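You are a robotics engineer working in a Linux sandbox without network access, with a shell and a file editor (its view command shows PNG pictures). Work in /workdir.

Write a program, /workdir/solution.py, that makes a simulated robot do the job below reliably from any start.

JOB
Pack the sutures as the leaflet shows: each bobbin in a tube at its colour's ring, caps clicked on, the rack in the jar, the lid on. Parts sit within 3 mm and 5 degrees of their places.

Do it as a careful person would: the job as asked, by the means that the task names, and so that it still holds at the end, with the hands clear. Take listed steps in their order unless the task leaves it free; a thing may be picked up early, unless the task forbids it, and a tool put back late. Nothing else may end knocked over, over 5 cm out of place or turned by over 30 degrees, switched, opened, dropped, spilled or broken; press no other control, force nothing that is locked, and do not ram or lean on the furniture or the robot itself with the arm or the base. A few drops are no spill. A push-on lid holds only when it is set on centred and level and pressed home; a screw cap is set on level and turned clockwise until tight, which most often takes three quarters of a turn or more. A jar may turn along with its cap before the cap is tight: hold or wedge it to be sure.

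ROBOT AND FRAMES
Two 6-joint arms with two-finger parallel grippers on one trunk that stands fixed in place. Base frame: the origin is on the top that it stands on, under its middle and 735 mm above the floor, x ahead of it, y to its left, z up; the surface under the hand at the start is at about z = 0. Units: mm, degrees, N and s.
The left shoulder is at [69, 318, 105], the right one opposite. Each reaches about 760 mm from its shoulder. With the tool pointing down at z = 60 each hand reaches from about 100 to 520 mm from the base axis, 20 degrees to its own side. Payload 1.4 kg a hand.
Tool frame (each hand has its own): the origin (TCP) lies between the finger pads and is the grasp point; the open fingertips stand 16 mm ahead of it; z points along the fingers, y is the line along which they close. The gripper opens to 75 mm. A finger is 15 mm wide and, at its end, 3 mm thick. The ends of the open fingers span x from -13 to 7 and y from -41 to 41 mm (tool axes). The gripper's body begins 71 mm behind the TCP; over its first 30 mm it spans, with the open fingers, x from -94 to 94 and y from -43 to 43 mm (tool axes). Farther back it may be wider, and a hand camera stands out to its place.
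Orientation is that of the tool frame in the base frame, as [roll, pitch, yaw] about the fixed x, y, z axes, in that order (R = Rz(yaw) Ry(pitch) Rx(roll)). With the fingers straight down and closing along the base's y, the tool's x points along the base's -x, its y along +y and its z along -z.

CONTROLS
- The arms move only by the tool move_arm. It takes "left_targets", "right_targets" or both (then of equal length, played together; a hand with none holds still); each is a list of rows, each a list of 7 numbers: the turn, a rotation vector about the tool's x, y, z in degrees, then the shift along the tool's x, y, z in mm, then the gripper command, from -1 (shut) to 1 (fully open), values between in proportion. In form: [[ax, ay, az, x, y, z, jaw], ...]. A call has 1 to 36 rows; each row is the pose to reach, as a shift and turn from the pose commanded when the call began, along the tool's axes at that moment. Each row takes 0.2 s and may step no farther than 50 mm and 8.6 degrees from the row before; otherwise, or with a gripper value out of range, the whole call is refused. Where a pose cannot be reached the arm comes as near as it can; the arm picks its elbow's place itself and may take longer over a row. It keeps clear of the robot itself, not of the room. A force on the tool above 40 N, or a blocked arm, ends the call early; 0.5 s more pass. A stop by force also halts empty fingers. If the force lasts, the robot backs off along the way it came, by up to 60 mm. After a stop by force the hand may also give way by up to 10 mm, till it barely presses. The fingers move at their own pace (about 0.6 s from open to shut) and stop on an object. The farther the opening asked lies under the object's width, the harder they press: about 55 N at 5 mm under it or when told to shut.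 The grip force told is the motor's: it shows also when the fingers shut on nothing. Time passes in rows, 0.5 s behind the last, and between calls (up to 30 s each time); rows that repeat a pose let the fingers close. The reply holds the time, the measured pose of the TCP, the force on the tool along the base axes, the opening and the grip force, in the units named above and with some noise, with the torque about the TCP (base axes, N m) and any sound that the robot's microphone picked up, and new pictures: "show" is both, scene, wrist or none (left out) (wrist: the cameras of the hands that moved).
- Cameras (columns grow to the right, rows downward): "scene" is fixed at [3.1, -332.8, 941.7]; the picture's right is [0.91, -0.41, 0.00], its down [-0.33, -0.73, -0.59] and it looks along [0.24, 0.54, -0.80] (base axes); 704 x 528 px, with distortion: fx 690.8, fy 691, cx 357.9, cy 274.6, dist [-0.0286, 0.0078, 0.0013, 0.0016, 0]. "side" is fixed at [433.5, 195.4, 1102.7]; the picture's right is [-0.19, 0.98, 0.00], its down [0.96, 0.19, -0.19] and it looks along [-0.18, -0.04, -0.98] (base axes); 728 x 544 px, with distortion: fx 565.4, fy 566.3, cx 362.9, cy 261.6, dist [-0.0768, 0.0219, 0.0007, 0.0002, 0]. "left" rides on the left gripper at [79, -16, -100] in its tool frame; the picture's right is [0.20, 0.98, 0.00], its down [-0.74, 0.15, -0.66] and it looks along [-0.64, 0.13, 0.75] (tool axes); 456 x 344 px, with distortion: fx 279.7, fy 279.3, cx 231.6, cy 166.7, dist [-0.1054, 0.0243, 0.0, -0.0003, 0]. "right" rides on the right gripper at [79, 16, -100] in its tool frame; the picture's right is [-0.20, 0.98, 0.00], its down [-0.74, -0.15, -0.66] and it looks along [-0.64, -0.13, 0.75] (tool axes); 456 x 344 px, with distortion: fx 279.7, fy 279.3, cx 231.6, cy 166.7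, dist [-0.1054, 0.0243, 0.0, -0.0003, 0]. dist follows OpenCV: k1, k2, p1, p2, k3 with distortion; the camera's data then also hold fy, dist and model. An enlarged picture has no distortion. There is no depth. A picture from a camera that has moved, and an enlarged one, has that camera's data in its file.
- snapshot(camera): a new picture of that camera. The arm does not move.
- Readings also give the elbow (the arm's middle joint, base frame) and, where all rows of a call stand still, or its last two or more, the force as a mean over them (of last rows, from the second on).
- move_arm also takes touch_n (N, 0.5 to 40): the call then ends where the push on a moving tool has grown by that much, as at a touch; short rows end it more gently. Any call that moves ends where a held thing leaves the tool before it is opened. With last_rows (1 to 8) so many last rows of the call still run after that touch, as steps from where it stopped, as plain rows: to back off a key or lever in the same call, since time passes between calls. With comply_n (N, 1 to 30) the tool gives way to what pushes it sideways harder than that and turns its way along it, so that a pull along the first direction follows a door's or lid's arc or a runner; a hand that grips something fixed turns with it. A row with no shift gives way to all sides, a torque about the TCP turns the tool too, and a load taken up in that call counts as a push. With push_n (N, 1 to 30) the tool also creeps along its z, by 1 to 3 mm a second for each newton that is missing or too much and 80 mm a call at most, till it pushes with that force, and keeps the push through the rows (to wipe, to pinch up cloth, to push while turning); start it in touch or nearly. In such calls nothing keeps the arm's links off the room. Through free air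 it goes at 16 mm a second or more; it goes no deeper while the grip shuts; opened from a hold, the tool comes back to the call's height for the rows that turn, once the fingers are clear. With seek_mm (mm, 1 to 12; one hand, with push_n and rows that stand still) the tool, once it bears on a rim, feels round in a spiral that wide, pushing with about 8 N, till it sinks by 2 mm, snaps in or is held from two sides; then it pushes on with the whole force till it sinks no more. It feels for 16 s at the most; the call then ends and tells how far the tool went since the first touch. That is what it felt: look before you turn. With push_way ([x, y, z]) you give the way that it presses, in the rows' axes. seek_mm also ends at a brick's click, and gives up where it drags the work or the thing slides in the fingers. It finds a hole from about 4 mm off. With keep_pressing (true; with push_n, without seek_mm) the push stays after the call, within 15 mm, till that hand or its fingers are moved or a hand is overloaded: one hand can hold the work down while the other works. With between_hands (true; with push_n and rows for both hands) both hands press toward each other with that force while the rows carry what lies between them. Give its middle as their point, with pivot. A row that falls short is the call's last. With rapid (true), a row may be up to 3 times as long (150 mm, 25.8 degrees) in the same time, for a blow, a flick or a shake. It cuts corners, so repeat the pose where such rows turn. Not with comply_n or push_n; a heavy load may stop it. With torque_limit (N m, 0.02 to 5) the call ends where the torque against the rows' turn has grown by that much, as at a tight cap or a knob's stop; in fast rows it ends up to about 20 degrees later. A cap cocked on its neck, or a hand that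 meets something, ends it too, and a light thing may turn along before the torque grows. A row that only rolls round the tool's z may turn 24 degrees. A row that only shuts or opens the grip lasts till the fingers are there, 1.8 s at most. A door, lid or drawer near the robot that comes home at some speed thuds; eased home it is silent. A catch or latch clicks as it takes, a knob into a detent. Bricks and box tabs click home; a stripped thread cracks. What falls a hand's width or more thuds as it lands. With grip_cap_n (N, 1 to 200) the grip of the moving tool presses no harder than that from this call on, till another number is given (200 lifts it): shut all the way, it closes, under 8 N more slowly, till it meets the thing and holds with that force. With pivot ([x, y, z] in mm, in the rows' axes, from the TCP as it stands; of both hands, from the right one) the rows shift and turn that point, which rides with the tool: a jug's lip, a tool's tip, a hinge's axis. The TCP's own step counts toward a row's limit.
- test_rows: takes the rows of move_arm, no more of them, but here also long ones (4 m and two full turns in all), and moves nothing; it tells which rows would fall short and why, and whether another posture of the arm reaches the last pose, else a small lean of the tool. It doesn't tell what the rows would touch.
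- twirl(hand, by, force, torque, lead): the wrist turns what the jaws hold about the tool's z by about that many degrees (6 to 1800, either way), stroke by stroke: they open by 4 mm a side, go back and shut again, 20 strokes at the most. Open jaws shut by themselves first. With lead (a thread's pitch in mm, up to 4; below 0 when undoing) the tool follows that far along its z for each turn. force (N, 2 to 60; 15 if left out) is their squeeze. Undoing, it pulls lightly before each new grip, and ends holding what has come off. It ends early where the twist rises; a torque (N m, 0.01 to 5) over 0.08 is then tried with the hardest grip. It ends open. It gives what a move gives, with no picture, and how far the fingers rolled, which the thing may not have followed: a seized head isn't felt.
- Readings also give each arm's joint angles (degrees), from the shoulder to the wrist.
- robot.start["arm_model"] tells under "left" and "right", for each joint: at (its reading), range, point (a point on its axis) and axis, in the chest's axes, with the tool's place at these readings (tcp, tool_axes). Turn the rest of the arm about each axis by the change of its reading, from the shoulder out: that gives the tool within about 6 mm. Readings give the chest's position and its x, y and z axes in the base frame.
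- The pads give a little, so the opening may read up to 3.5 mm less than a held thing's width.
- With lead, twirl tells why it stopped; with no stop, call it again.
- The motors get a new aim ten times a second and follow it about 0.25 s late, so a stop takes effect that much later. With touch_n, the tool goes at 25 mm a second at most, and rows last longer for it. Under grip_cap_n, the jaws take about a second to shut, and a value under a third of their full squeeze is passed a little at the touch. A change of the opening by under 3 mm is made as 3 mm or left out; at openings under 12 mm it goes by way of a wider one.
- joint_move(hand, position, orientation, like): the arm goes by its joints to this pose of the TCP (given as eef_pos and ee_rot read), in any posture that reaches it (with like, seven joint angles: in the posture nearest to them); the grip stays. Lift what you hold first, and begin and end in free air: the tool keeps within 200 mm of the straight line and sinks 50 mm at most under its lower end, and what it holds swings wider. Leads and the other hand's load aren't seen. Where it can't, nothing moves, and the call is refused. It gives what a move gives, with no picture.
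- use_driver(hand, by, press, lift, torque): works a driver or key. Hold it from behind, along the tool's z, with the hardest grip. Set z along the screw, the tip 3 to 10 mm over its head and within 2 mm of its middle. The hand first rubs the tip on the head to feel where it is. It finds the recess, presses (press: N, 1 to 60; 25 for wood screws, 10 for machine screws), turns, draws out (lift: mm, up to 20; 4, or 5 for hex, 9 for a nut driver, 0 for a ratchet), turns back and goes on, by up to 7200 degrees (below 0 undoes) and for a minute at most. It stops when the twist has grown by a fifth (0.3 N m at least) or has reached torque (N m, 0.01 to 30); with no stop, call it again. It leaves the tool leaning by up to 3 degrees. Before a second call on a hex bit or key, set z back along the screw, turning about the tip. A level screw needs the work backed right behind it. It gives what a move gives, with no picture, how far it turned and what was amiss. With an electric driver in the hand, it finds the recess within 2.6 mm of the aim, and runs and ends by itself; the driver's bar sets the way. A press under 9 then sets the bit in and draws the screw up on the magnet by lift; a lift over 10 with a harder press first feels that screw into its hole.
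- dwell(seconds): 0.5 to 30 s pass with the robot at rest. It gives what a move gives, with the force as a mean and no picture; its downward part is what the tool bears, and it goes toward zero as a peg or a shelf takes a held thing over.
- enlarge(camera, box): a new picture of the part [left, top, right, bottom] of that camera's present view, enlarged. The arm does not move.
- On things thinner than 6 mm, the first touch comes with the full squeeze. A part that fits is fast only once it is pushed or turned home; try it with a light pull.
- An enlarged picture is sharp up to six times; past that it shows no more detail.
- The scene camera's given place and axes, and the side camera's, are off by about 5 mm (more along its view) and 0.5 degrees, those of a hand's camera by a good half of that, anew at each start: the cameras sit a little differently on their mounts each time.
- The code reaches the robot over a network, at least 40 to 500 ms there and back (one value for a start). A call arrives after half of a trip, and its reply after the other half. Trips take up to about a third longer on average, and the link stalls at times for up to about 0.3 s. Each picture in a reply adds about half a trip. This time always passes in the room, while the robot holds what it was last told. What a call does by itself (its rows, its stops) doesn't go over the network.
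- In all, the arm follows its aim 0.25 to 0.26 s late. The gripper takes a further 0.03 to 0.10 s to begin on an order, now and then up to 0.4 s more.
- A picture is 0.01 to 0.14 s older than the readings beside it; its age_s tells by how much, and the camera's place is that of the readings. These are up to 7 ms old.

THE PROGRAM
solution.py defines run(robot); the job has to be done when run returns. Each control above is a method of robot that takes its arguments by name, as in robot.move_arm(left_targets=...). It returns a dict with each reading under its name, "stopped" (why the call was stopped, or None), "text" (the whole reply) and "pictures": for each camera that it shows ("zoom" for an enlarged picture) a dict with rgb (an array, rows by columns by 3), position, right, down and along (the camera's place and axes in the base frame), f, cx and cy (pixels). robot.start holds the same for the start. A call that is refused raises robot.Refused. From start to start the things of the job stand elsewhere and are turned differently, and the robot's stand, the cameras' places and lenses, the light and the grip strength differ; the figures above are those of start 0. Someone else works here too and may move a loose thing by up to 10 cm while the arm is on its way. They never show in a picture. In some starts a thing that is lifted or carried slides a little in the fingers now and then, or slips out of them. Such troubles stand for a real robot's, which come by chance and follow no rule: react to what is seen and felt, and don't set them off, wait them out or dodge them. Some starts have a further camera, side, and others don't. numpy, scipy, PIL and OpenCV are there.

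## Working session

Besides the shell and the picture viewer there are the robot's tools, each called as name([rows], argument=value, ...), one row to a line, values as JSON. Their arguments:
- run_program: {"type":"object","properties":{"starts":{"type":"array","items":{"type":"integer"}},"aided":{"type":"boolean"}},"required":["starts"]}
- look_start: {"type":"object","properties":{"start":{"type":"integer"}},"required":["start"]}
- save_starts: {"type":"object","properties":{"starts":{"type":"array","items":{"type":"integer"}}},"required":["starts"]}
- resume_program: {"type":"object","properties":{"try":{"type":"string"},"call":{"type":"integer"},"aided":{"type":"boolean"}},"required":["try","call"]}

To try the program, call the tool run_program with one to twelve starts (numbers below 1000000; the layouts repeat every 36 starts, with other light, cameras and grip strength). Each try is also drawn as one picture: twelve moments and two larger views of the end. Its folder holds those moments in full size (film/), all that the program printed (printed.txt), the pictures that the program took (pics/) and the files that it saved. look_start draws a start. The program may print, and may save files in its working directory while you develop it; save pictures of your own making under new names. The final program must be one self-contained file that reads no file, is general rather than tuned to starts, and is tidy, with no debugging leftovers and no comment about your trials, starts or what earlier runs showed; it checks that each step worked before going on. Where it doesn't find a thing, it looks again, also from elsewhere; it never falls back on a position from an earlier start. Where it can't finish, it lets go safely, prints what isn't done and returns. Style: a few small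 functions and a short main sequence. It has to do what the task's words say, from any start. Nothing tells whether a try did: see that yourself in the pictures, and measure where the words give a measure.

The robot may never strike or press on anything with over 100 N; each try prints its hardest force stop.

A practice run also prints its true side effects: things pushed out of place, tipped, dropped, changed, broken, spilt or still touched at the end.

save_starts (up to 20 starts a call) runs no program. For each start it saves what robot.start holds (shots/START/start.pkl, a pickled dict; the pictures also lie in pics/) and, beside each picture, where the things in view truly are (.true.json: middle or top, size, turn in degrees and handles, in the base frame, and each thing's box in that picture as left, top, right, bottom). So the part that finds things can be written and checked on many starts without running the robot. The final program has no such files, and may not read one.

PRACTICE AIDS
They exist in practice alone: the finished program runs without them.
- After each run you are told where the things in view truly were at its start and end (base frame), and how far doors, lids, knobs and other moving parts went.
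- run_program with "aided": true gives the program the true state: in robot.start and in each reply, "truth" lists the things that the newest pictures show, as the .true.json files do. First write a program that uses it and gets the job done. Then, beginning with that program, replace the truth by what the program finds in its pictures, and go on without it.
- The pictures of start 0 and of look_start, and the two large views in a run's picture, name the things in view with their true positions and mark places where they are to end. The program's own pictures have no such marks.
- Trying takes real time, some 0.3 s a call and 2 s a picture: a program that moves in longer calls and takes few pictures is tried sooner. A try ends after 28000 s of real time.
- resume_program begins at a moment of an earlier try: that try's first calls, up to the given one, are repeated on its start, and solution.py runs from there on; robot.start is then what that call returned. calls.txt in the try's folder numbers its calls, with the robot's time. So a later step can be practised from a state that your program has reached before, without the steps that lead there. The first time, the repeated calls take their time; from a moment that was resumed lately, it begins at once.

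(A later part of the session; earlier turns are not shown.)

```bash
cd /workdir; cat src/c_vision.py src/d_arm.py
```

```text
# ---------------------------------------------------------------- seeing

DOUBT = 0.008   # the share of its outline that makes up for finding a thing 1 mm from where it was


def camera_pose(shot):
    pose = shift(*shot["position"])
    pose[:3, :3] = Rotation.from_matrix(np.array([shot["right"], shot["down"], shot["along"]]).T).as_matrix()
    return pose


def sample(image, at, border=cv2.BORDER_REPLICATE):
    return cv2.remap(image, np.float32(at.real), np.float32(at.imag), cv2.INTER_LINEAR, borderMode=border)


class Picture:
    """An enlarged picture, which has no distortion, and the pose of its camera."""

    def __init__(self, shot, camera):
        self.shot, self.camera = shot, camera
        self.image = cv2.GaussianBlur(np.sqrt(128 * shot["rgb"].astype(np.float32)), (0, 0), 0.7)
        self.grain = max(0.3, 1.3 * np.median(norm(self.image[2::8, ::4] - self.image[:-2:8, ::4], axis=2)))
        tensor = ((cv2.Sobel(self.image, -1, 1, 0) + 1j * cv2.Sobel(self.image, -1, 0, 1)) ** 2).sum(2) / 64
        self.normals = np.dstack([tensor.real, tensor.imag]) / (abs(tensor) + self.grain ** 2 / 3)[..., None]

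    def project(self, points):
        x, y, z = np.moveaxis((points - self.camera[:3, 3]) @ self.camera[:3, :3], -1, 0)
        return (x + 1j * y) / np.maximum(z, 1) * self.shot["f"] + complex(self.shot["cx"], self.shot["cy"])

    def shows(self, at, margin=2):
        height, width = self.image.shape[:2]
        return (at.real > margin) & (at.imag > margin) & (at.real < width - margin) & (at.imag < height - margin)

    def pixel(self, pose):
        """The width of a pixel at this pose."""
        return norm((pose - self.camera)[:3, 3]) / self.shot["f"]

    def trace(self, shape, pose):
        """The shape's outline, where it lies in the picture, and its normals there."""
        points, directions = shape.outline((inv(pose) @ self.camera)[:3, 3])
        at, beside = (self.project(transform(pose, points + step * directions)) for step in (0, 0.1))
        return points, at, 1j * np.exp(1j * np.angle(beside - at))

    def match(self, shape, pose, shifts):
        """How well the outline runs along edges (up to 1), for each shift in the pose's own axes."""
        points, _, normal = self.trace(shape, pose)
        seen = sample(self.normals, self.project(transform(pose, points + shifts[:, None])), cv2.BORDER_CONSTANT)
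        return (seen[..., 0] @ (normal ** 2).real + seen[..., 1] @ (normal ** 2).imag) / len(points)

    def edges(self, at, normal, reach):
        """Offsets along each normal, and for each how surely an edge lies there (0 to 1)."""
        offsets = np.arange(-reach - 1.5, reach + 1.6, 0.5)
        level = sum(sample(self.image, at[:, None] + normal[:, None] * (offsets + 1j * aside)) for aside in range(-2, 3))
        slope = norm(level[:, 4:] - level[:, :-4], axis=2) / 5
        middle = slope[:, 1:-1]
        peaks = (middle >= slope[:, :-2]) & (middle > slope[:, 2:]) & self.shows(at)[:, None]
        return offsets[3:-3], peaks * middle ** 4 / (middle ** 4 + (2.5 * self.grain) ** 4)

    def colour(self, points):
        return np.median(sample(self.image, self.project(points)[None])[0], axis=0)

    def fit(self, shape, start, spread, pivot=np.eye(4), widths=(3, 2, 1.5, 1, 1)):
        """Move a pose till the shape's outline lies on edges. Returns it with the share of outline found.

        The spread tells how far it may be off along, and turned about, the axes of a pivot that rides on it.
        """
        def moved(motion):
            return start @ pivot @ to_pose(motion) @ inv(pivot)

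        motion, prior = np.zeros(6), np.diag(1 / np.square(spread))
        for width in widths:
            points, at, normal = self.trace(shape, moved(motion))
            nearby = np.array([moved(motion + step) for step in 0.01 * np.eye(6)])
            slopes = ((self.project(transform(nearby, points)) - at) / normal).real.T / 0.01
            offsets, sureness = self.edges(at, normal, round(3 * width))
            step = np.zeros(6)
            for _ in range(5):
                share = sureness * np.exp(-0.5 * ((offsets - (slopes @ step)[:, None]) / width) ** 2)
                total = share.sum(1) + 1e-9
                weighted = slopes.T * total / (total + 0.3) / (2 * width) ** 2
                step = np.linalg.solve(weighted @ slopes + prior, weighted @ (share @ offsets / total) - prior @ motion)
            motion += step
        return moved(motion), share.max(1).sum() / max(self.shows(at).sum(), min(0.3 * len(at), 70))

    def locate(self, shape, guess, reach, spread):
        """Fit a shape that stands up to reach beside the guess."""
        step = max(1.5 * self.pixel(guess), reach / 50)
        shifts = space(square(0, reach, step).ravel(), 0)
        matches = self.match(shape, guess, shifts) - DOUBT * norm(shifts, axis=1)
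        return self.fit(shape, guess @ shift(*shifts[matches.argmax()]), spread)


def square(middle, half, step):
    line = step * np.arange(-(half // step), half // step + 1)
    return middle + line + 1j * line[:, None]


def score_map(picture, shape, z, grid, size=40):
    """The match for the shape standing at each spot of the grid."""
    score = np.zeros(grid.shape, np.float32)
    for row, column in product(range(0, len(grid), size), repeat=2):
        patch = np.s_[row:row + size, column:column + size]
        middle, spots = grid[patch].mean(), grid[patch]
        if picture.shows(picture.project(space(spots[::13, ::13], z + shape.top / 2))).any():
            score[patch] = picture.match(shape, standing(middle, z), space(spots.ravel() - middle, 0)).reshape(spots.shape)
    return score


def pattern_map(score, step, slots, period):
    """For each spot, the best mean score over a turned pattern of slots, and that turn."""
    span = max(abs(slots).max(), 1)
    pad, size = int(span / step) + 2, len(score)
    padded = np.pad(maximum_filter(score, 2), pad)
    best, yaws = np.zeros_like(score), np.zeros_like(score)
    for yaw in np.arange(0, period, 57 * step / span):
        corners = np.round(slots * polar(yaw) / step + 0.5 + 0.5j) + pad * (1 + 1j)
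        mean = sum(padded[int(at.imag):, int(at.real):][:size, :size] for at in corners) / len(slots)
        yaws[mean > best] = yaw
        best = np.maximum(best, mean)
    return best, yaws


def sightings(pictures, shape, grid, taken=()):
    """The likeliest places of a thing, best first, as (match, pose); taken cylinders are left out."""
    sign, step = SIGNS[shape], abs(grid[0, 1] - grid[0, 0])
    scores = [np.zeros(grid.shape, np.float32)] + [score_map(picture, sign.mark, sign.z, grid) for picture in pictures]
    if shape is JAR and len(pictures) > 1:      # the glass is so faint that two pictures have to agree
        score = np.sort(maximum_filter(scores, (1, 5, 5)), axis=0)[-2:].mean(0)
    else:
        score = np.max(scores, axis=0)
    for spot, radius, _ in taken:
        score[abs(grid - spot) < radius.real] = 0
    score, yaws = pattern_map(score, step, sign.slots, sign.period)
    for _ in range(4):
        best = score.argmax()
        yield score.flat[best], standing(grid.flat[best], 0, yaws.flat[best])
        score[abs(grid - grid.flat[best]) < 60] = 0


# ---------------------------------------------------------------- moving

OPEN = 75.0
FREE_FORCE = 5.0        # what the joints' friction may show as a force in free air
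SAFE_HEIGHT = 155.0     # over everything on the table
STRETCH = 513.7         # of the arm, with its elbow just short of its limit
ERROR_SPREAD = np.array([0.7, 0.5, 0.5, 3, 2, 2.5] + [2, 2, 1, 0.15, 0.4, 0.01] + [0.7, 0.4, 0.7, 0.35, 0.35, 0.35])


def enlarge(robot, camera, target=None, half=0.0, pose=None):
    """An undistorted picture of the whole view, or of what lies within half of a target."""
    lens = robot.start["pictures"][camera]
    size = np.array(lens["rgb"].shape[1::-1])
    box = np.r_[0, 0, size]
    if target is not None:
        local = inv(pose) @ np.r_[target, 1]
        ray = local[:2] / max(local[2], 1)
        middle = lens["f"] * ray * (1 + lens["dist"][0] * min(1, ray @ ray)) + [lens["cx"], lens["cy"]]
        extent = size * np.clip(lens["f"] * half / max(local[2], 1) / size[1], 1 / 12, 1 / 2)
        middle = np.clip(middle, extent, size - extent)
        box = np.r_[middle - extent, middle + extent]
    return robot.enlarge(camera=camera, box=[float(edge) for edge in box])["pictures"]["zoom"]


class Arm:
    """One arm, commanded in true poses: a model of its joint and camera errors corrects the readings."""

    def __init__(self, robot, hand):
        self.robot, self.hand = robot, hand
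        self.side = 1 if hand == "left" else -1
        self.base = shift(60, 300 * self.side, 105)
        self.jaw, self.load, self.heard = OPEN, None, ""
        self.read(robot.start)
        self.aim = self.reading
        self.told_mount = inv(self.reading) @ camera_pose(robot.start["pictures"][hand])
        self.finger_mount = self.told_mount
        self.assume(np.zeros(len(ERROR_SPREAD)))

    def assume(self, errors):
        """Take these joint offsets, this error of the base (as seen at home) and this of the camera."""
        self.offsets = errors[:6]
        told, true = (shift(*forward(HOME + offsets)[:3, 3]) for offsets in (0, self.offsets))
        self.frame = self.base @ told @ to_pose(errors[6:12] + [0, 0, 0, 0, -0.7, 0]) @ inv(true)
        self.mount = to_pose(errors[12:]) @ self.finger_mount

    def read(self, reply):
        self.reading = shift(*reply[self.hand + "_eef_pos"])
        self.reading[:3, :3] = Rotation.from_euler("xyz", reply[self.hand + "_ee_rot"], degrees=True).as_matrix()
        self.opening = reply[self.hand + "_opening"]
        self.force = np.array(reply[self.hand + "_force"])
        self.heard += reply.get("heard") or ""

    def true(self, reading):
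        return self.frame @ forward(inverse(inv(self.base) @ reading) + self.offsets)

    @property
    def pose(self):
        return self.true(self.reading)

    @property
    def ceiling(self):
        """The height of the tool at which it and its load pass over everything."""
        return SAFE_HEIGHT + 11 + (self.load.shape.grip if self.load else 5)

    @property
    def tilt(self):
        """The hand's tilt at which its load stands upright."""
        return np.degrees(np.arctan2(-self.load.local[0, 2], -self.load.local[2, 2]))

    @property
    def bulky(self):
        return bool(self.load) and self.load.shape.span > 20

    def joints(self, poses, stretch=516):
        return inverse(inv(self.frame) @ poses, stretch) - self.offsets

    def reached(self, poses):
        return self.frame @ forward(self.joints(poses, STRETCH) + self.offsets)

    def leeway(self, poses):
        """How far the joints stay from their limits."""
        joints = self.joints(poses)
        return np.minimum(joints - LOWEST, HIGHEST - joints).min(-1)

    def elbow_room(self, poses):
        """How far the camera, the hand and the fingertips stay from the arm's own foot and upper arm."""
        spheres = np.array([(79, -20 * self.side, -123, 23), (-15, 25, -59, 46), (-15, -25, -59, 46), (0, 0, 0, 15)])
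        swing, shoulder = np.moveaxis(self.joints(poses), -1, 0)[:2]
        gaps = []
        for link, low, high, radius in ((self.frame, -105, 26, 45),
                                        (self.frame @ spin(2, swing) @ shift(20) @ spin(1, shoulder), 0, 264, 42)):
            points = transform(inv(link) @ poses, spheres[:, :3])
            gaps.append(norm(points - space(0, np.clip(points[..., 2], low, high)), axis=-1) - radius - spheres[:, 3])
        return np.minimum(*gaps).min(-1)

    def look(self, target=None, half=0.0):
        shot = enlarge(self.robot, self.hand, target, half, self.pose @ self.mount)
        self.reading = camera_pose(shot) @ inv(self.told_mount)
        return Picture(shot, self.pose @ self.mount)

    def line(self, start, end, count=30):
        motion = to_motion(inv(start) @ end)
        poses = np.array([start @ to_pose(share * motion) for share in np.linspace(0, 1, count)])
        return np.clip(self.joints(poses, STRETCH), LOWEST + 1, HIGHEST - 1)

    def play(self, legs, step, **options):
        """Follow legs of joint angles, in eased runs that each fit into a call and end at rest."""
        poses = []
        for leg in legs:
            leg = self.base @ forward(leg)
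            motions = to_motion(inv(leg[:-1]) @ leg[1:])
            effort = np.r_[0, np.cumsum(np.maximum(norm(motions[:, :3], axis=1) / step, norm(motions[:, 3:], axis=1) / 7))]
            starts, length = np.linspace(0, effort[-1], int(effort[-1] / 21) + 1, endpoint=False, retstep=True)
            eased = length * np.r_[np.sin(np.linspace(0, np.pi / 2, int(1.6 * length) + 2)[1:]) ** 2, 1]
            for start in starts:
                if len(poses) + len(eased) > 36:
                    self.follow(np.array(poses), **options)
                    poses = []
                places = np.minimum(np.interp(start + eased, effort, np.arange(len(leg))), len(motions) - 1e-6)
                poses += [leg[int(place)] @ to_pose(place % 1 * motions[int(place)]) for place in places]
        self.follow(np.array(poses), **options)

    def follow(self, poses, **options):
        """Send one call of rows, and keep track of the pose that the motors aim at."""
        motions = to_motion(inv(self.aim) @ poses)
        rows = [[*motion[3:], *motion[:3], 2 * self.jaw / OPEN - 1] for motion in motions.tolist()]
        try:
            reply = self.robot.move_arm(**{self.hand + "_targets": rows}, **options)
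        except self.robot.Refused as refusal:
            raise Trouble(refusal) from refusal
        self.read(reply)
        if reply["stopped"]:
            self.aim = self.reading
            raise Trouble(reply["stopped"])
        lag = to_motion(inv(poses[-1]) @ self.reading)
        trust = 0 if norm(self.force) > FREE_FORCE else 1 if norm(lag[:3]) > 3 else 0.3
        self.aim = poses[-1] @ to_pose(trust * lag)

    def glide(self, goal, step=12, **options):
        self.play([self.line(self.true(self.aim), goal)], step, **options)

    def settle(self, goal, tolerance=1.2):
        """Go straight to a pose, and again while the joints' friction leaves it short."""
        for _ in range(3):
            self.glide(goal, 5 if self.bulky else 12)
            if norm((self.pose - goal)[:3, 3]) < tolerance or norm(self.force) > FREE_FORCE:
                break

    def travel(self, goal):
        """Go up, over and down."""
        up, down = (self.line(end, shift(z=max(0, self.ceiling - end[2, 3])) @ end) for end in (self.true(self.aim), goal))
        self.play([up, np.linspace(up[-1], down[-1], 40), down[::-1]], 20 if self.bulky else 30 if self.load else 40)

    def set_jaw(self, opening, **options):
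        self.jaw = opening
        self.follow(self.aim[None], **options)

    def park(self):
        """Fold the arm up where it points, then swing it outward."""
        folded = [np.array([swing, -25, 110, 80, 0, 0]) for swing in (self.joints(self.pose)[0], 60 * self.side)]
        for joints in folded:
            self.travel(self.frame @ forward(joints + self.offsets))
```

```bash
cd /workdir; cat src/e_plan.py src/f_find.py
```

```text
# ---------------------------------------------------------------- choosing how to hold the hand

PINCH = shift(-1, 0, 11)        # between the pads, near their tips
AZIMUTHS, TILTS = np.arange(-180, 180, 10), np.arange(-15, 71, 5)
HANDS = leaning(AZIMUTHS, TILTS[:, None]) @ inv(PINCH)


def strain(margin, scale):
    return np.where(margin > 0, np.exp(-np.maximum(margin, 0) / scale), np.inf)


def hand_room(poses, opening, posts):
    spheres = hand_spheres(opening)
    return clearance(transform(poses, spheres[:, :3]), spheres[:, 3], posts)


def hand_costs(arm, posts, shape, pinch, rise, opening, watched):
    """A cost for each tilt and azimuth of a hand that lifts a shape from a pinch and sees a watched point."""
    poses = shift(*pinch) @ HANDS @ shift(*shape.aside)
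    stroke = np.stack([poses, shift(z=rise) @ poses])
    askew = np.angle(polar(AZIMUTHS) / (complex(*pinch[:2]) - flat(arm.base)), deg=True)
    cost = (strain(arm.leeway(stroke).min(0) - 1.5, 4) + strain(arm.elbow_room(stroke).min(0), 10)
            + ((TILTS[:, None] - 20) / 50) ** 2 + (askew / 150) ** 2)
    able = cost < np.inf
    posts = posts[abs(posts[:, 0] - complex(*pinch[:2])) - posts[:, 1].real < 220]
    cost[able] += 3 * strain(hand_room(poses[able], opening, posts) - 1.5, 2)
    # Higher up, the arm may have to draw the hand in, over what stands near it.
    way = arm.reached(shift(z=np.arange(4, 100, 6))[:, None] @ stroke[1][able]) - poses[able]
    for below, radius in ((shape.grip, shape.span), (6, opening / 2 + 4)):
        points = pinch + way[..., None, :3, 3] - [0, 0, below]
        cost[able] += strain(clearance(points, 0, posts + [0, radius, 0]).min(0) - 1, 2)
    cameras = stroke[1][able] @ arm.mount
    sight = watched + (cameras[:, None, :3, 3] - watched) * np.linspace(0.05, 0.7, 30)[:, None]
    screens = posts[posts[:, 2].real > watched[2] + 10] + [0, 9, 0]
    _, up, ahead = transform(inv(cameras), watched[None])[:, 0].T
    cost[able] += strain(clearance(sight, 0, screens) + 3, 3) + strain(up / ahead + 0.54, 0.03)
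    return cost


# ---------------------------------------------------------------- finding the things

STANDING = (3, 3, 2, 0.5, 0.5, 1.5)
IN_HOLDER = (0.7, 0.7, 0.4, 0.7, 0.7, 0.01)
SNUG = (0.7, 0.7, 0.2, 0.3, 0.3, 0.01)
# Where in a picture a target may lie, and at what cost. A load hides the first.
RAYS = np.array([(0, -0.3, 1, 0), (0.55, -0.35, 1, 100), (-0.55, -0.35, 1, 100), (0.6, -0.5, 1, 150), (-0.6, -0.5, 1, 150)])


def viewpoints(arm, table, target, reach, tilt=10):
    """Poses well over the things, within reach of the arm's base, from which it sees a target; best first."""
    distances = np.arange(160, 800, 20)
    rays, off_centre = RAYS[bool(arm.load):, :3], RAYS[bool(arm.load):, 3]
    tilts = np.array([[arm.tilt]]) if arm.bulky else TILTS[:, None]
    aims = transform(arm.mount, np.multiply.outer(distances, rays))
    poses = shift(*target) @ leaning(AZIMUTHS, tilts) @ shift(*np.moveaxis(-aims, -1, 0))[:, :, None, None]
    out = flat(poses) - flat(arm.base)
    askew = abs(np.angle(out / (complex(*target[:2]) - flat(arm.base)), deg=True))
    good = (abs(poses[..., 2, 3] - 260) < 140) & (abs(out) < reach) & (out.real > 50) & (askew < 75)
    if arm.load:
        good &= poses[..., 2, 3] > arm.ceiling
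    good[good] = (arm.leeway(poses[good]) > 4) & (arm.elbow_room(poses[good]) > 15)
    good[good] = hand_room(poses[good], OPEN, table.posts(arm.load)) > 18
    if not good.any():
        raise NoView("the %s hand has no view of a spot" % arm.hand)
    cost = abs(tilts - tilt) + abs(distances[:, None, None, None] - 280) / 12 + askew / 4 + off_centre[:, None, None]
    order = np.argsort(cost[good])
    return poses[good][order][cost[good][order] < cost[good].min() + 50]


def view(arm, table, target, half, reach=260, tilt=10):
    arm.travel(viewpoints(arm, table, target, reach, tilt)[0])
    return arm.look(target, half)


def tiles(arm, middle, radius):
    """Spots around an arm whose views together cover a circle."""
    rings = ((160, 40), (260, 33), (400, 25), (600, 18))
    spots = sorted(((bearing, out) for out, step in rings for bearing in np.linspace(-100, 100, 200 // step + 1)))
    spots = np.array([flat(arm.base) + out * polar(bearing) for bearing, out in spots])
    return spots[abs(spots - middle) < radius + 60]


def sweep(arm, table, middle, radius):
    pictures = []
    for spot in tiles(arm, middle, radius):
        with suppress(Trouble):
            pictures.append(view(arm, table, space(spot, 40), 160))
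    return pictures


def align_block(shape, pose, pictures):
    """A row of marks also matches one slot further on; the block's own outline tells where it begins."""
    near = space(square(0, 5, 0.7).ravel(), 0)
    poses = pose @ standing(np.array([-1, 0, 1]) * (ROW[1] - ROW[0]))
    return max(poses, key=lambda one: sum(picture.match(shape, one, near).max() for picture in pictures))


def find(arm, table, shape, pictures, grid, itself=None):
    """The pose of the likeliest thing of this shape in the pictures that a second look bears out."""
    sign, taken = SIGNS[shape], table.posts(itself)
    taken = taken[taken[:, 2].real > 9]
    for _, guess in sightings(pictures, shape, grid, taken):
        with suppress(Trouble):
            closer = [view(arm, table, space(flat(guess @ standing(spot)), sign.z + sign.mark.top / 2), 110)
                      for spot in sign.slots[len(sign.slots) // 6::3]]
            match, pose = next(sightings(closer, shape, square(flat(guess), shape.span + 30, 1.0), taken))
            if shape.lines:
                pose = align_block(shape, pose, closer)
                match = (match + max(picture.locate(shape, pose, 4, STANDING)[1] for picture in closer)) / 2
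            if match > sign.least:
                return pose
    raise Trouble("the %s is not to be seen" % shape.name)


def search(arm, table, thing):
    """Find a thing that has been moved: first near where it was, then all around."""
    spot, period = flat(thing.pose), SIGNS[thing.shape].period
    for radius in (0, 150, 450):
        with suppress(Trouble):
            pictures = sweep(arm, table, spot, radius) if radius else [view(arm, table, thing.at(30), 300)]
            pose = find(arm, table, thing.shape, pictures, square(spot, radius + 150 + thing.shape.span, 1.5), thing)
            turn = (heading(pose) - heading(thing.pose) + period / 2) % period - period / 2
            thing.pose = standing(flat(pose), thing.level, heading(thing.pose) + turn)
            return
    raise Trouble("the %s is not to be seen" % thing.shape.name)


def see(picture, thing, reach=12):
    """Correct a thing's pose from a picture: first that of its root, then its own."""
    if thing.root is thing:
        guess, spread = standing(flat(thing.pose), (thing.pose[2, 3] + thing.level) / 2, heading(thing.pose)), STANDING
    else:
        see(picture, thing.root, reach)
        guess, spread, reach = thing.pose, SNUG if thing.shape is BOBBIN else IN_HOLDER, 1.5
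    pose, share = picture.locate(thing.showing, guess, reach, spread)
    if share + thing.credit < LEAST_SHARES[thing.shape] + DOUBT * thing.distance(flat(pose)):
        raise Missing(thing)
    thing.pose = pose


def close_up(arm, thing):
    shape = thing.showing
    half = max(1.3 * shape.span, (shape.top - shape.hidden) / 2, 0 if thing.root is thing else 32) + 10
    return arm.look(thing.at((shape.hidden + shape.top) / 2), half)


def watch(arm, thing, reach=12):
    """Look at a thing from where the hand is."""
    see(close_up(arm, thing), thing, reach)


def visit(arm, table, thing, tilt=10):
    """Go and look at a thing, and search for its root if that has been moved. Returns the picture."""
    for _ in range(3):
        picture = view(arm, table, thing.at(0.7 * thing.shape.top), min(thing.root.shape.span, 60) + 35, 400, tilt)
        with suppress(Missing):
            see(picture, thing.root, 25)
            return picture
        search(arm, table, thing.root)
    raise Missing(thing.root)


# ---------------------------------------------------------------- learning an arm's errors

def fit_fingers(arm):
    """Find where the hand's camera sits, from its view of the open fingers."""
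    arm.set_jaw(OPEN)
    picture = Picture(enlarge(arm.robot, arm.hand), arm.told_mount)
    shifts = np.array(list(product(np.arange(-10, 10.1, 0.8), repeat=3)))
    start = shift(*shifts[picture.match(FINGERS, np.eye(4), shifts).argmax()])
    fingers, _ = picture.fit(FINGERS, start, [3, 3, 3, 0.01, 0.01, 0.01])
    arm.finger_mount = inv(fingers) @ arm.told_mount
    arm.assume(np.zeros(len(ERROR_SPREAD)))


def sight_rack(arm, spot, half):
    """The rack's pose in the frame of a camera that may be some degrees off its reading, or None."""
    picture = arm.look(space(spot, 40), half)
    grid, camera, guesses = square(spot, half, 2.0), picture.camera, []
    for lean in product((-6, -3, 0, 3, 6), repeat=2):
        picture.camera = displaced(camera, [0, 0, 0, *lean, 0])
        match, pose = next(sightings([picture], RACK, grid))
        guesses.append((match, inv(picture.camera) @ pose))
    picture.camera, (_, pose) = np.eye(4), max(guesses, key=itemgetter(0))
    for _ in range(2):
        pose, share = picture.fit(RACK, pose, [9, 9, 9, 3, 3, 3], shift(z=40), (5, 4, 3, 2, 1.5, 1, 1))
    return pose if share > 0.55 else None


def solve_errors(arm, views):
    """Fit the arm's errors to its views of the rack. Returns the rack's pose and the worst misfit."""
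    def racks():
        return np.array([arm.true(reading) @ arm.mount @ seen for reading, seen in views]) @ shift(z=40)

    def misfit(unknowns):
        arm.assume(unknowns[3:] * ERROR_SPREAD)
        off = to_motion(inv(standing(complex(*unknowns[:2]), 40, unknowns[2])) @ racks())
        off[:, 5] = (off[:, 5] + 30) % 60 - 30
        return np.r_[(off / np.repeat([0.6, 0.12], 3)).ravel(), unknowns[3:]]

    first = racks()[0]
    start = np.r_[first[:2, 3], heading(first), 0 * ERROR_SPREAD]
    best = least_squares(misfit, start).x
    return standing(complex(*best[:2]), 0, best[2]), abs(misfit(best)).max()


def calibrate(arm, table, rack):
    """Learn the arm's errors, and the rack's pose, from eight views of the rack that agree."""
    views, visited, misses = [], [], 0
    while len(views) < 8:
        spot = flat(rack.pose)
        poses = viewpoints(arm, table, space(spot, 40), np.clip(abs(spot - flat(arm.base)), 260, 380 if views else 260))
        poses = poses[:2 * len(poses) // 3 + 1]
        joints = arm.joints(poses)
        novelty = np.min([norm(joints - other, axis=1) for other in visited[-7:] or [joints]], axis=0)
        arm.travel(poses[novelty.argmax()])
        visited.append(joints[novelty.argmax()])
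        seen = sight_rack(arm, spot, 75 if len(views) > 1 and not misses else 130)
        misses = misses + 1 if seen is None else 0
        if misses > (2 if views else 0) or len(visited) > 30:
            raise Trouble("the rack is not to be seen")
        if not misses:
            views.append((arm.reading, seen))
            rack.pose, worst = solve_errors(arm, views)
            if worst > 6 and len(views) > 1:
                del views[:-1]
                rack.pose, _ = solve_errors(arm, views)


def nearest(arms, spot):
    return min(arms, key=lambda arm: abs(flat(arm.base) - spot))


def rack_guesses(robot, arms):
    """Where the rack may be: as the fixed cameras see it, then all around the arms."""
    for camera in sorted({"scene", "side"} & set(robot.start["pictures"]), reverse=True):
        shot = enlarge(robot, camera)
        match, pose = next(sightings([Picture(shot, camera_pose(shot))], RACK, square(400, 600, 2.0)))
        if match > 0.4:
            yield flat(pose)
    for arm in arms:
        yield from tiles(arm, flat(arm.base) + 200, 250)


def meet_rack(robot, arms, table, rack, known=()):
    """Find the rack and calibrate on it the nearest of these arms, which is returned."""
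    for spot in chain(known, rack_guesses(robot, arms)):
        arm, rack.pose = nearest(arms, spot), standing(spot)
        with suppress(Trouble):
            calibrate(arm, table, rack)
            return arm
        arm.park()
    raise Trouble("the rack is not to be seen")
```

```bash
cd /workdir; cat src/g_handle.py
```

```text
# ---------------------------------------------------------------- planning a move

HOVER = 28
DOABLE = 7      # the highest cost of a move that is tried
HANDY = 380     # the distance from its base at which an arm works best


@dataclass(frozen=True)
class Seat:
    """How a part goes into or onto its holder: heights of its foot over the holder's."""
    mouth: float            # where it can first touch
    rest: float             # where it ends
    drops: tuple = (0,)     # how far over that it may be let go


SEATS = {RING: Seat(40, 4), SPOT: Seat(23, 0), (BOBBIN, TUBE): Seat(72, 4, (28, 36, 44)), (CAP, TUBE): Seat(72, 62),
         (FULL_RACK, JAR): Seat(134, 5), (LID, JAR): Seat(134, 126)}
TRIM = Seat(5, 5)       # for a rack that is in the jar already


@dataclass
class Move:
    """A way to bring a part to a holder."""
    cost: float
    arm: Arm
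    part: Thing
    holder: Thing
    seat: Seat
    hand: np.ndarray        # the tool's pose from the pinch, as it takes the part
    azimuth: float          # of the hand as it puts the part
    drop: float


def trims(part):
    return part.shape is FULL_RACK and any(holder.shape is JAR for holder in part.holders)


def taking_costs(arm, table, part):
    if arm.load is part:
        off = abs(TILTS - arm.tilt)
        return np.where(off == off.min(), 0, np.inf)[:, None] + 0 * AZIMUTHS
    shape = part.shape
    lifted = replace(shape, posts=((0, 0, 0),)) if trims(part) else shape
    return hand_costs(arm, table.posts(part), lifted, part.at(shape.grip), HOVER, shape.width + 12, part.at(shape.top))


def putting_costs(arm, table, part, holder, seat):
    shape = part.shape
    watched = holder.at(shape.top if holder.shape is SPOT else seat.mouth + 4 + max(0, shape.grip - 61))
    return np.array([hand_costs(arm, table.posts(part), shape, holder.at(seat.rest + drop + shape.grip),
                                seat.mouth + 8 - seat.rest - drop, shape.width + 5, watched) + (drop - seat.drops[0]) / 40
                     for drop in seat.drops])


def plan_moves(arm, table, pairs, turn_costs=0):
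    """For each pair of a part and a holder, the best way to bring them together."""
    takes, puts, moves = {}, {}, []
    for part, holder in pairs:
        seat = SEATS.get(holder.shape) or SEATS[part.shape, holder.shape]
        if part not in takes:
            takes[part] = taking_costs(arm, table, part)
        if holder not in puts:
            puts[holder] = putting_costs(arm, table, part, holder, seat)
        costs = takes[part][..., None] + puts[holder][..., None, :] + turn_costs
        drop, tilt, first, last = np.unravel_index(costs.argmin(), costs.shape)
        hand = HANDS[tilt, first] @ shift(*part.shape.aside)
        moves.append(Move(min(costs.min(), 2 * DOABLE), arm, part, holder, seat, hand, AZIMUTHS[last], seat.drops[drop]))
    return moves


def share_out(moves):
    """The cheapest choice of moves that gives each part a holder of its own."""
    parts, holders = (list(dict.fromkeys(map(attrgetter(role), moves))) for role in ("part", "holder"))
    places = {(parts.index(move.part), holders.index(move.holder)): move for move in moves}
    costs = np.full((len(parts), len(holders)), np.inf)
    for place, move in places.items():
        costs[place] = move.cost ** 2
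    return [places[place] for place in zip(*linear_sum_assignment(costs))]


def unhandiness(spots, base):
    return abs(abs(spots - base) - HANDY)


def free_spots(table, arms, thing, base):
    """Some spots between the things and the arms with room for this thing; those handiest from a base first."""
    corners = np.array([flat(other.pose) for other in table.things] + [flat(arm.base) for arm in arms])
    spots = square(flat(thing.pose), 500, 8).ravel()
    spots = spots[Delaunay(space(corners, 0)[:, :2]).find_simplex(space(spots, 0)[:, :2]) >= 0]
    posts = [*table.posts(thing)[1:], *((flat(arm.base), 130, 0) for arm in arms),
             *((flat(other.pose), 65, 0) for other in table.all(RACK, FULL_RACK, JAR, LID) if other is not thing)]
    gaps = clearance(space(spots, 0)[:, None], thing.shape.span, posts)
    costs = unhandiness(spots, base) + 0.3 * thing.distance(spots) - 2 * np.minimum(gaps, 40)
    chosen = []
    for spot in spots[gaps > 8][np.argsort(costs[gaps > 8])]:
        if len(chosen) < 25 and all(abs(spot - other) > 30 for other in chosen):
            chosen.append(spot)
    return chosen


def relays(arms, table, thing, part, holder):
    """The moves that set a thing down at a better spot, each rated together with the part's move after it."""
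    arm = nearest(arms, flat((holder if holder.shape is JAR else part).pose))
    base, start = flat(arm.base), thing.pose
    turn = np.angle((base - flat(start)) / (flat(holder.pose) - flat(start)), deg=True) if thing in holder.holders else 0
    turn_costs = 0.5 * abs(polar(AZIMUTHS - AZIMUTHS[:, None]) - polar(turn))
    pairs = [(thing, Thing(SPOT, table, standing(spot))) for spot in free_spots(table, arms, thing, base)]
    rated = []
    for rank, move in enumerate(plan_moves(nearest(arms, flat(start)), table, pairs, turn_costs)):
        if move.cost < DOABLE:
            thing.pose = move.holder.pose @ spin(2, heading(start) + move.azimuth + 180 - heading(move.hand))
            after = plan_moves(arm, table, [(part, holder)])[0].cost
            gain = unhandiness(flat(start), base) - unhandiness(flat(thing.pose), base)
            if after < DOABLE or gain > 30:
                rated.append((move.cost + after + rank / 20 - gain / 100, move))
    thing.pose = start
    return rated


def plan_relay(arms, table, part, holder):
    """A move that sets the part, or what it is to go into, down where one arm can bring them together."""
    loose = [thing for thing in (holder.root, part) if thing.root is thing and (thing.shape, part.shape) != (JAR, LID)]
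    rated = [one for thing in loose for one in relays(arms, table, thing, part, holder)]
    if not rated:
        raise Trouble("the %s is out of reach" % part.shape.name)
    return min(rated, key=itemgetter(0))[1]


def plan_trim(arm, table, rack, jar):
    """A move that shifts the rack in the jar, with a hand so steep that its camera looks down on the rim."""
    costs = taking_costs(arm, table, rack) + abs(TILTS[:, None] + 5) / 8
    tilt, azimuth = np.unravel_index(costs.argmin(), costs.shape)
    return Move(costs.min(), arm, rack, jar, TRIM, HANDS[tilt, azimuth], AZIMUTHS[azimuth], 0)


def plan_next(arms, active, table, pairs):
    """The hardest of the moves that can be made now, or else one that prepares for them."""
    if active.load:
        moves = plan_moves(active, table, [pair for pair in pairs if pair[0] is active.load])
        moves = [move for move in moves if move.cost < DOABLE] or plan_moves(active, table, [(active.load, active.load.home)])
        return min(moves, key=attrgetter("cost"))
    part, holder = pairs[0]
    if trims(part):
        return plan_trim(nearest(arms, flat(holder.pose)), table, part, holder)
    moves = min((share_out(plan_moves(arm, table, pairs)) for arm in arms),
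                key=lambda moves: sum(move.cost for move in moves) + 0.5 * (moves[0].arm is not active))
    log('COSTS', np.sort([move.cost for move in moves]))
    doable = [move for move in moves if move.cost < DOABLE]
    return max(doable, key=attrgetter("cost")) if doable else plan_relay(arms, table, moves[0].part, moves[0].holder)


# ---------------------------------------------------------------- taking and putting

GRIP_FORCE = 45
IN_HAND = (1, 0.5, 1, 0.4, 0.6, 0.4)
NUDGES = 1.5 * np.array([0, 0, 1, -1, 2, 1j, -1j, -2, 3])


def feel_load(arm):
    """Make sure that the part is still held. If not, it is to be looked for where it was taken."""
    part = arm.load
    if arm.opening < part.shape.width - 4:
        arm.load = None
        part.go_home()
        raise Missing(part)


def watch_load(arm):
    """Correct the pose of the held part from a picture; it may have slid or swung between the pads."""
    feel_load(arm)
    part = arm.load
    picture, pinch = close_up(arm, part), inv(part.local) @ PINCH
    pose, share = picture.fit(part.shape, part.pose, IN_HAND, pinch)
    if share < 0.58:
        angles = np.arange(-15, 15.1, 0.75)
        across, down = np.array(list(product(np.arange(-3, 3.1, 0.75), np.arange(-12, 4.1, 0.5)))).T
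        slides = np.outer(across, np.cross(pinch[:3, 1], [0, 0, 1])) + space(0, down)
        swings = part.pose @ pinch @ spin(1, angles) @ inv(pinch)
        doubt = np.add.outer(0.01 * abs(angles), 0.02 * abs(across))
        matches = np.array([picture.match(part.shape, swung, slides) for swung in swings]) - doubt
        swing, slide = np.unravel_index(matches.argmax(), matches.shape)
        other, its_share = picture.fit(part.shape, swings[swing] @ shift(*slides[slide]), IN_HAND, pinch)
        pose = other if its_share - doubt[swing, slide] > share + 0.05 else pose
    part.pose = pose


def take(arm, part, hand, lift):
    shape = part.shape
    slack = 5 if shape is JAR else 0    # any bit of its wall will do

    def grasp(rise):
        return shift(*part.at(shape.grip + rise)) @ hand

    arm.jaw = shape.width + 14
    arm.travel(grasp(HOVER))
    watch(arm, part)
    arm.glide(grasp(shape.top - shape.grip + 8))
    watch(arm, part)
    for tolerance in (1.5, 1.5, 2, 3.5):
        arm.settle(grasp(0))
        watch(arm, part)
        if norm((arm.pose - grasp(0))[:3, 3]) < tolerance + slack:
            break
    else:
        raise Trouble("the fingers do not get to the %s" % shape.name)
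    arm.set_jaw(0, grip_cap_n=GRIP_FORCE)
    if abs(arm.opening + 1 - shape.width) > 3:
        arm.set_jaw(shape.width + 14)
        raise Trouble("the fingers have missed the %s" % shape.name)
    with suppress(Missing):
        watch(arm, part, shape.span / 4)
    part.leave_for(arm)
    part.local[1, 3] -= (part.local @ shift(z=shape.grip))[1, 3] + shape.aside[1]
    arm.load = part
    arm.glide(shift(z=lift) @ arm.pose, 8)
    watch_load(arm)


def preview(move):
    """Measure the jar from the pose that is to serve it, where the arm's remaining errors are the same."""
    turn = spin(2, move.azimuth + 180 - heading(move.hand))
    move.arm.jaw = OPEN
    move.arm.travel(shift(*move.holder.at(JAR.top + 40)) @ turn @ move.hand)
    see(close_up(move.arm, move.holder), move.holder, 25)


class Putting:
    """The steps by which a held part goes into or onto its holder."""

    def __init__(self, move, table):
        self.arm, self.part, self.holder, self.seat = move.arm, move.part, move.holder, move.seat
        self.azimuth, self.drop, self.table = move.azimuth, move.drop, table

    def target(self, z, nudge=0):
        return shift(*self.holder.at(self.seat.mouth) + space(nudge * polar(self.azimuth), z - self.seat.mouth))

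    def goal(self, z, nudge=0):
        """The tool's pose that holds the part upright with its foot at this height in the holder."""
        hand = inv(self.part.local)
        return self.target(z, nudge) @ spin(2, self.azimuth + 180 - heading(hand)) @ hand

    @property
    def height(self):
        return (self.part.pose - self.target(0))[2, 3]

    def approach(self, first):
        """Come over the holder. The load will hide the jar, so a look from aside tells whether that has moved."""
        arm, holder = self.arm, self.holder
        if holder.shape is JAR:
            previewed = holder.pose
            with suppress(NoView):
                see(view(arm, self.table, holder.at(110), 85, 420), holder, 25)
            if first and holder.distance(flat(previewed)) < 6:
                holder.pose = previewed
        arm.travel(self.goal(self.seat.mouth + HOVER))
        watch_load(arm)
        if holder.root.shape is RACK:
            watch(arm, holder if holder.shape is TUBE else holder.root)

    def aim(self, z, nudge=0):
        arm, root = self.arm, self.holder.root
        for _ in range(3):
            arm.settle(self.goal(z, nudge))
            if arm.force[2] > 2.5 * FREE_FORCE:
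                raise Trouble("something is in the way of the %s" % self.part.shape.name)
            watch_load(arm)
            if root.shape is RACK:
                watch(arm, root)
            log('OFF', round(self.part.distance(flat(self.target(0, nudge))), 2), 'height', round(self.height - z, 2))
            if self.part.distance(flat(self.target(0, nudge))) < 1:
                break

    def sink(self, z, nudge=0):
        """Lower the part till it touches. Tells whether it came to that height."""
        with suppress(Trouble):
            self.arm.glide(self.goal(z, nudge), 4, touch_n=10)
        log('SINK', z, round(self.height, 2), self.arm.force)
        return self.height < z + 7

    def enter(self, nudge):
        """Try to bring the part through the holder's mouth and down. Tells whether it went."""
        seat = self.seat
        self.aim(seat.mouth + 2.8 + self.part.shape.span / 10, nudge)
        self.arm.glide(self.goal(seat.mouth - 5, nudge), 2)
        log('ENTER', round(self.height - seat.mouth, 2), self.arm.force)
        if self.arm.force[2] > FREE_FORCE or self.height > seat.mouth - 2:
            return False
        if (self.part.shape, self.holder.shape) == (CAP, TUBE):
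            return self.click()
        return self.sink(seat.rest + self.drop - 0.5, nudge)

    def click(self):
        """Press the cap ever harder. Tells whether it was heard to snap on."""
        for depth in range(4, 26, 3):
            self.arm.glide(self.goal(self.seat.rest - depth), 2)
            log('PRESS', depth, round(self.height, 2), self.arm.force, self.arm.heard)
            on_rim = self.height > self.seat.rest + 1.5 and self.arm.force[2] > 2 * FREE_FORCE
            if "snap" in self.arm.heard or on_rim or self.arm.force[2] > 28:
                break
        self.arm.glide(self.goal(self.seat.rest))
        return "snap" in self.arm.heard

    def off_centre(self):
        """How far the rack's knob lies beside the jar's axis; its known height tells how far away it is."""
        knob = self.part.at(RACK.top)
        off, sight = knob - self.holder.at(self.seat.rest + RACK.top), knob - (self.arm.pose @ self.arm.mount)[:3, 3]
        return complex(*(off - sight * off[2] / sight[2])[:2])

    def hop(self):
        """Lift the rack a little and set it down again till it lands in the middle of the jar."""
        arm, rest, spot = self.arm, self.seat.rest, flat(self.part.pose)
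        for _ in range(8):
            watch(arm, self.holder)
            log('HOP', np.round(self.off_centre(), 1), round(self.height, 1))
            if abs(self.off_centre()) < 1:
                break
            spot -= 0.8 * self.off_centre()
            nudge = (spot - flat(self.target(0))) / polar(self.azimuth)
            arm.glide(shift(z=12) @ arm.pose, 6)
            arm.glide(self.goal(rest + 10, nudge))
            self.sink(rest - 0.5, nudge)
            watch_load(arm)

    def let_go(self):
        arm, part, holder = self.arm, self.part, self.holder
        arm.set_jaw(part.shape.width + 4.5)
        arm.load = None
        part.level, part.puts = holder.level + self.seat.rest, part.puts + 1
        pose = standing(flat(holder.pose), holder.pose[2, 3] + self.seat.rest, heading(part.pose))
        part.on = holder.on if holder.shape is SPOT else holder
        part.pose = pose
        arm.glide(shift(z=HOVER) @ arm.pose, 8)

    def confirm(self):
        """See that the part is there, if need be from elsewhere."""
        for _ in range(3):
            with suppress(Missing):
                return watch(self.arm, self.part)
            visit(self.arm, self.table, self.part)
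        self.part.go_home()
        raise Missing(self.part)

    def measure(self):
        """See that the rack or the lid sits level and in the middle of the jar."""
        part, jar = self.part, self.holder
        if part.shape is FULL_RACK:
            see(visit(self.arm, self.table, jar), part)
            centred = abs(self.off_centre()) < min(1.5 + 0.2 * part.puts, 2.6)
            log('SEATED full rack', space(self.off_centre(), 0))
        else:
            centred = part.distance(flat(jar.pose)) < 6
        log('SITS', part.shape.name, part.local[:3, 3], np.degrees(part.pose[:2, 2]))
        if not centred or self.height > self.seat.rest + 3.5 or part.pose[2, 2] < 0.999:
            raise Trouble("the %s does not sit right" % part.shape.name)

    def insert(self):
        for attempt, nudge in enumerate(NUDGES):
            if attempt == 0 or self.holder.shape is JAR:
                self.approach(attempt == 0)
            if self.enter(nudge):
                return
        raise Stuck("the %s does not go in" % self.part.shape.name)

    def run(self):
        self.arm.heard = ""
        if self.seat is TRIM:
            self.hop()
        else:
            self.insert()
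        self.let_go()
        self.confirm()
        if self.holder.shape is JAR:
            self.measure()
```

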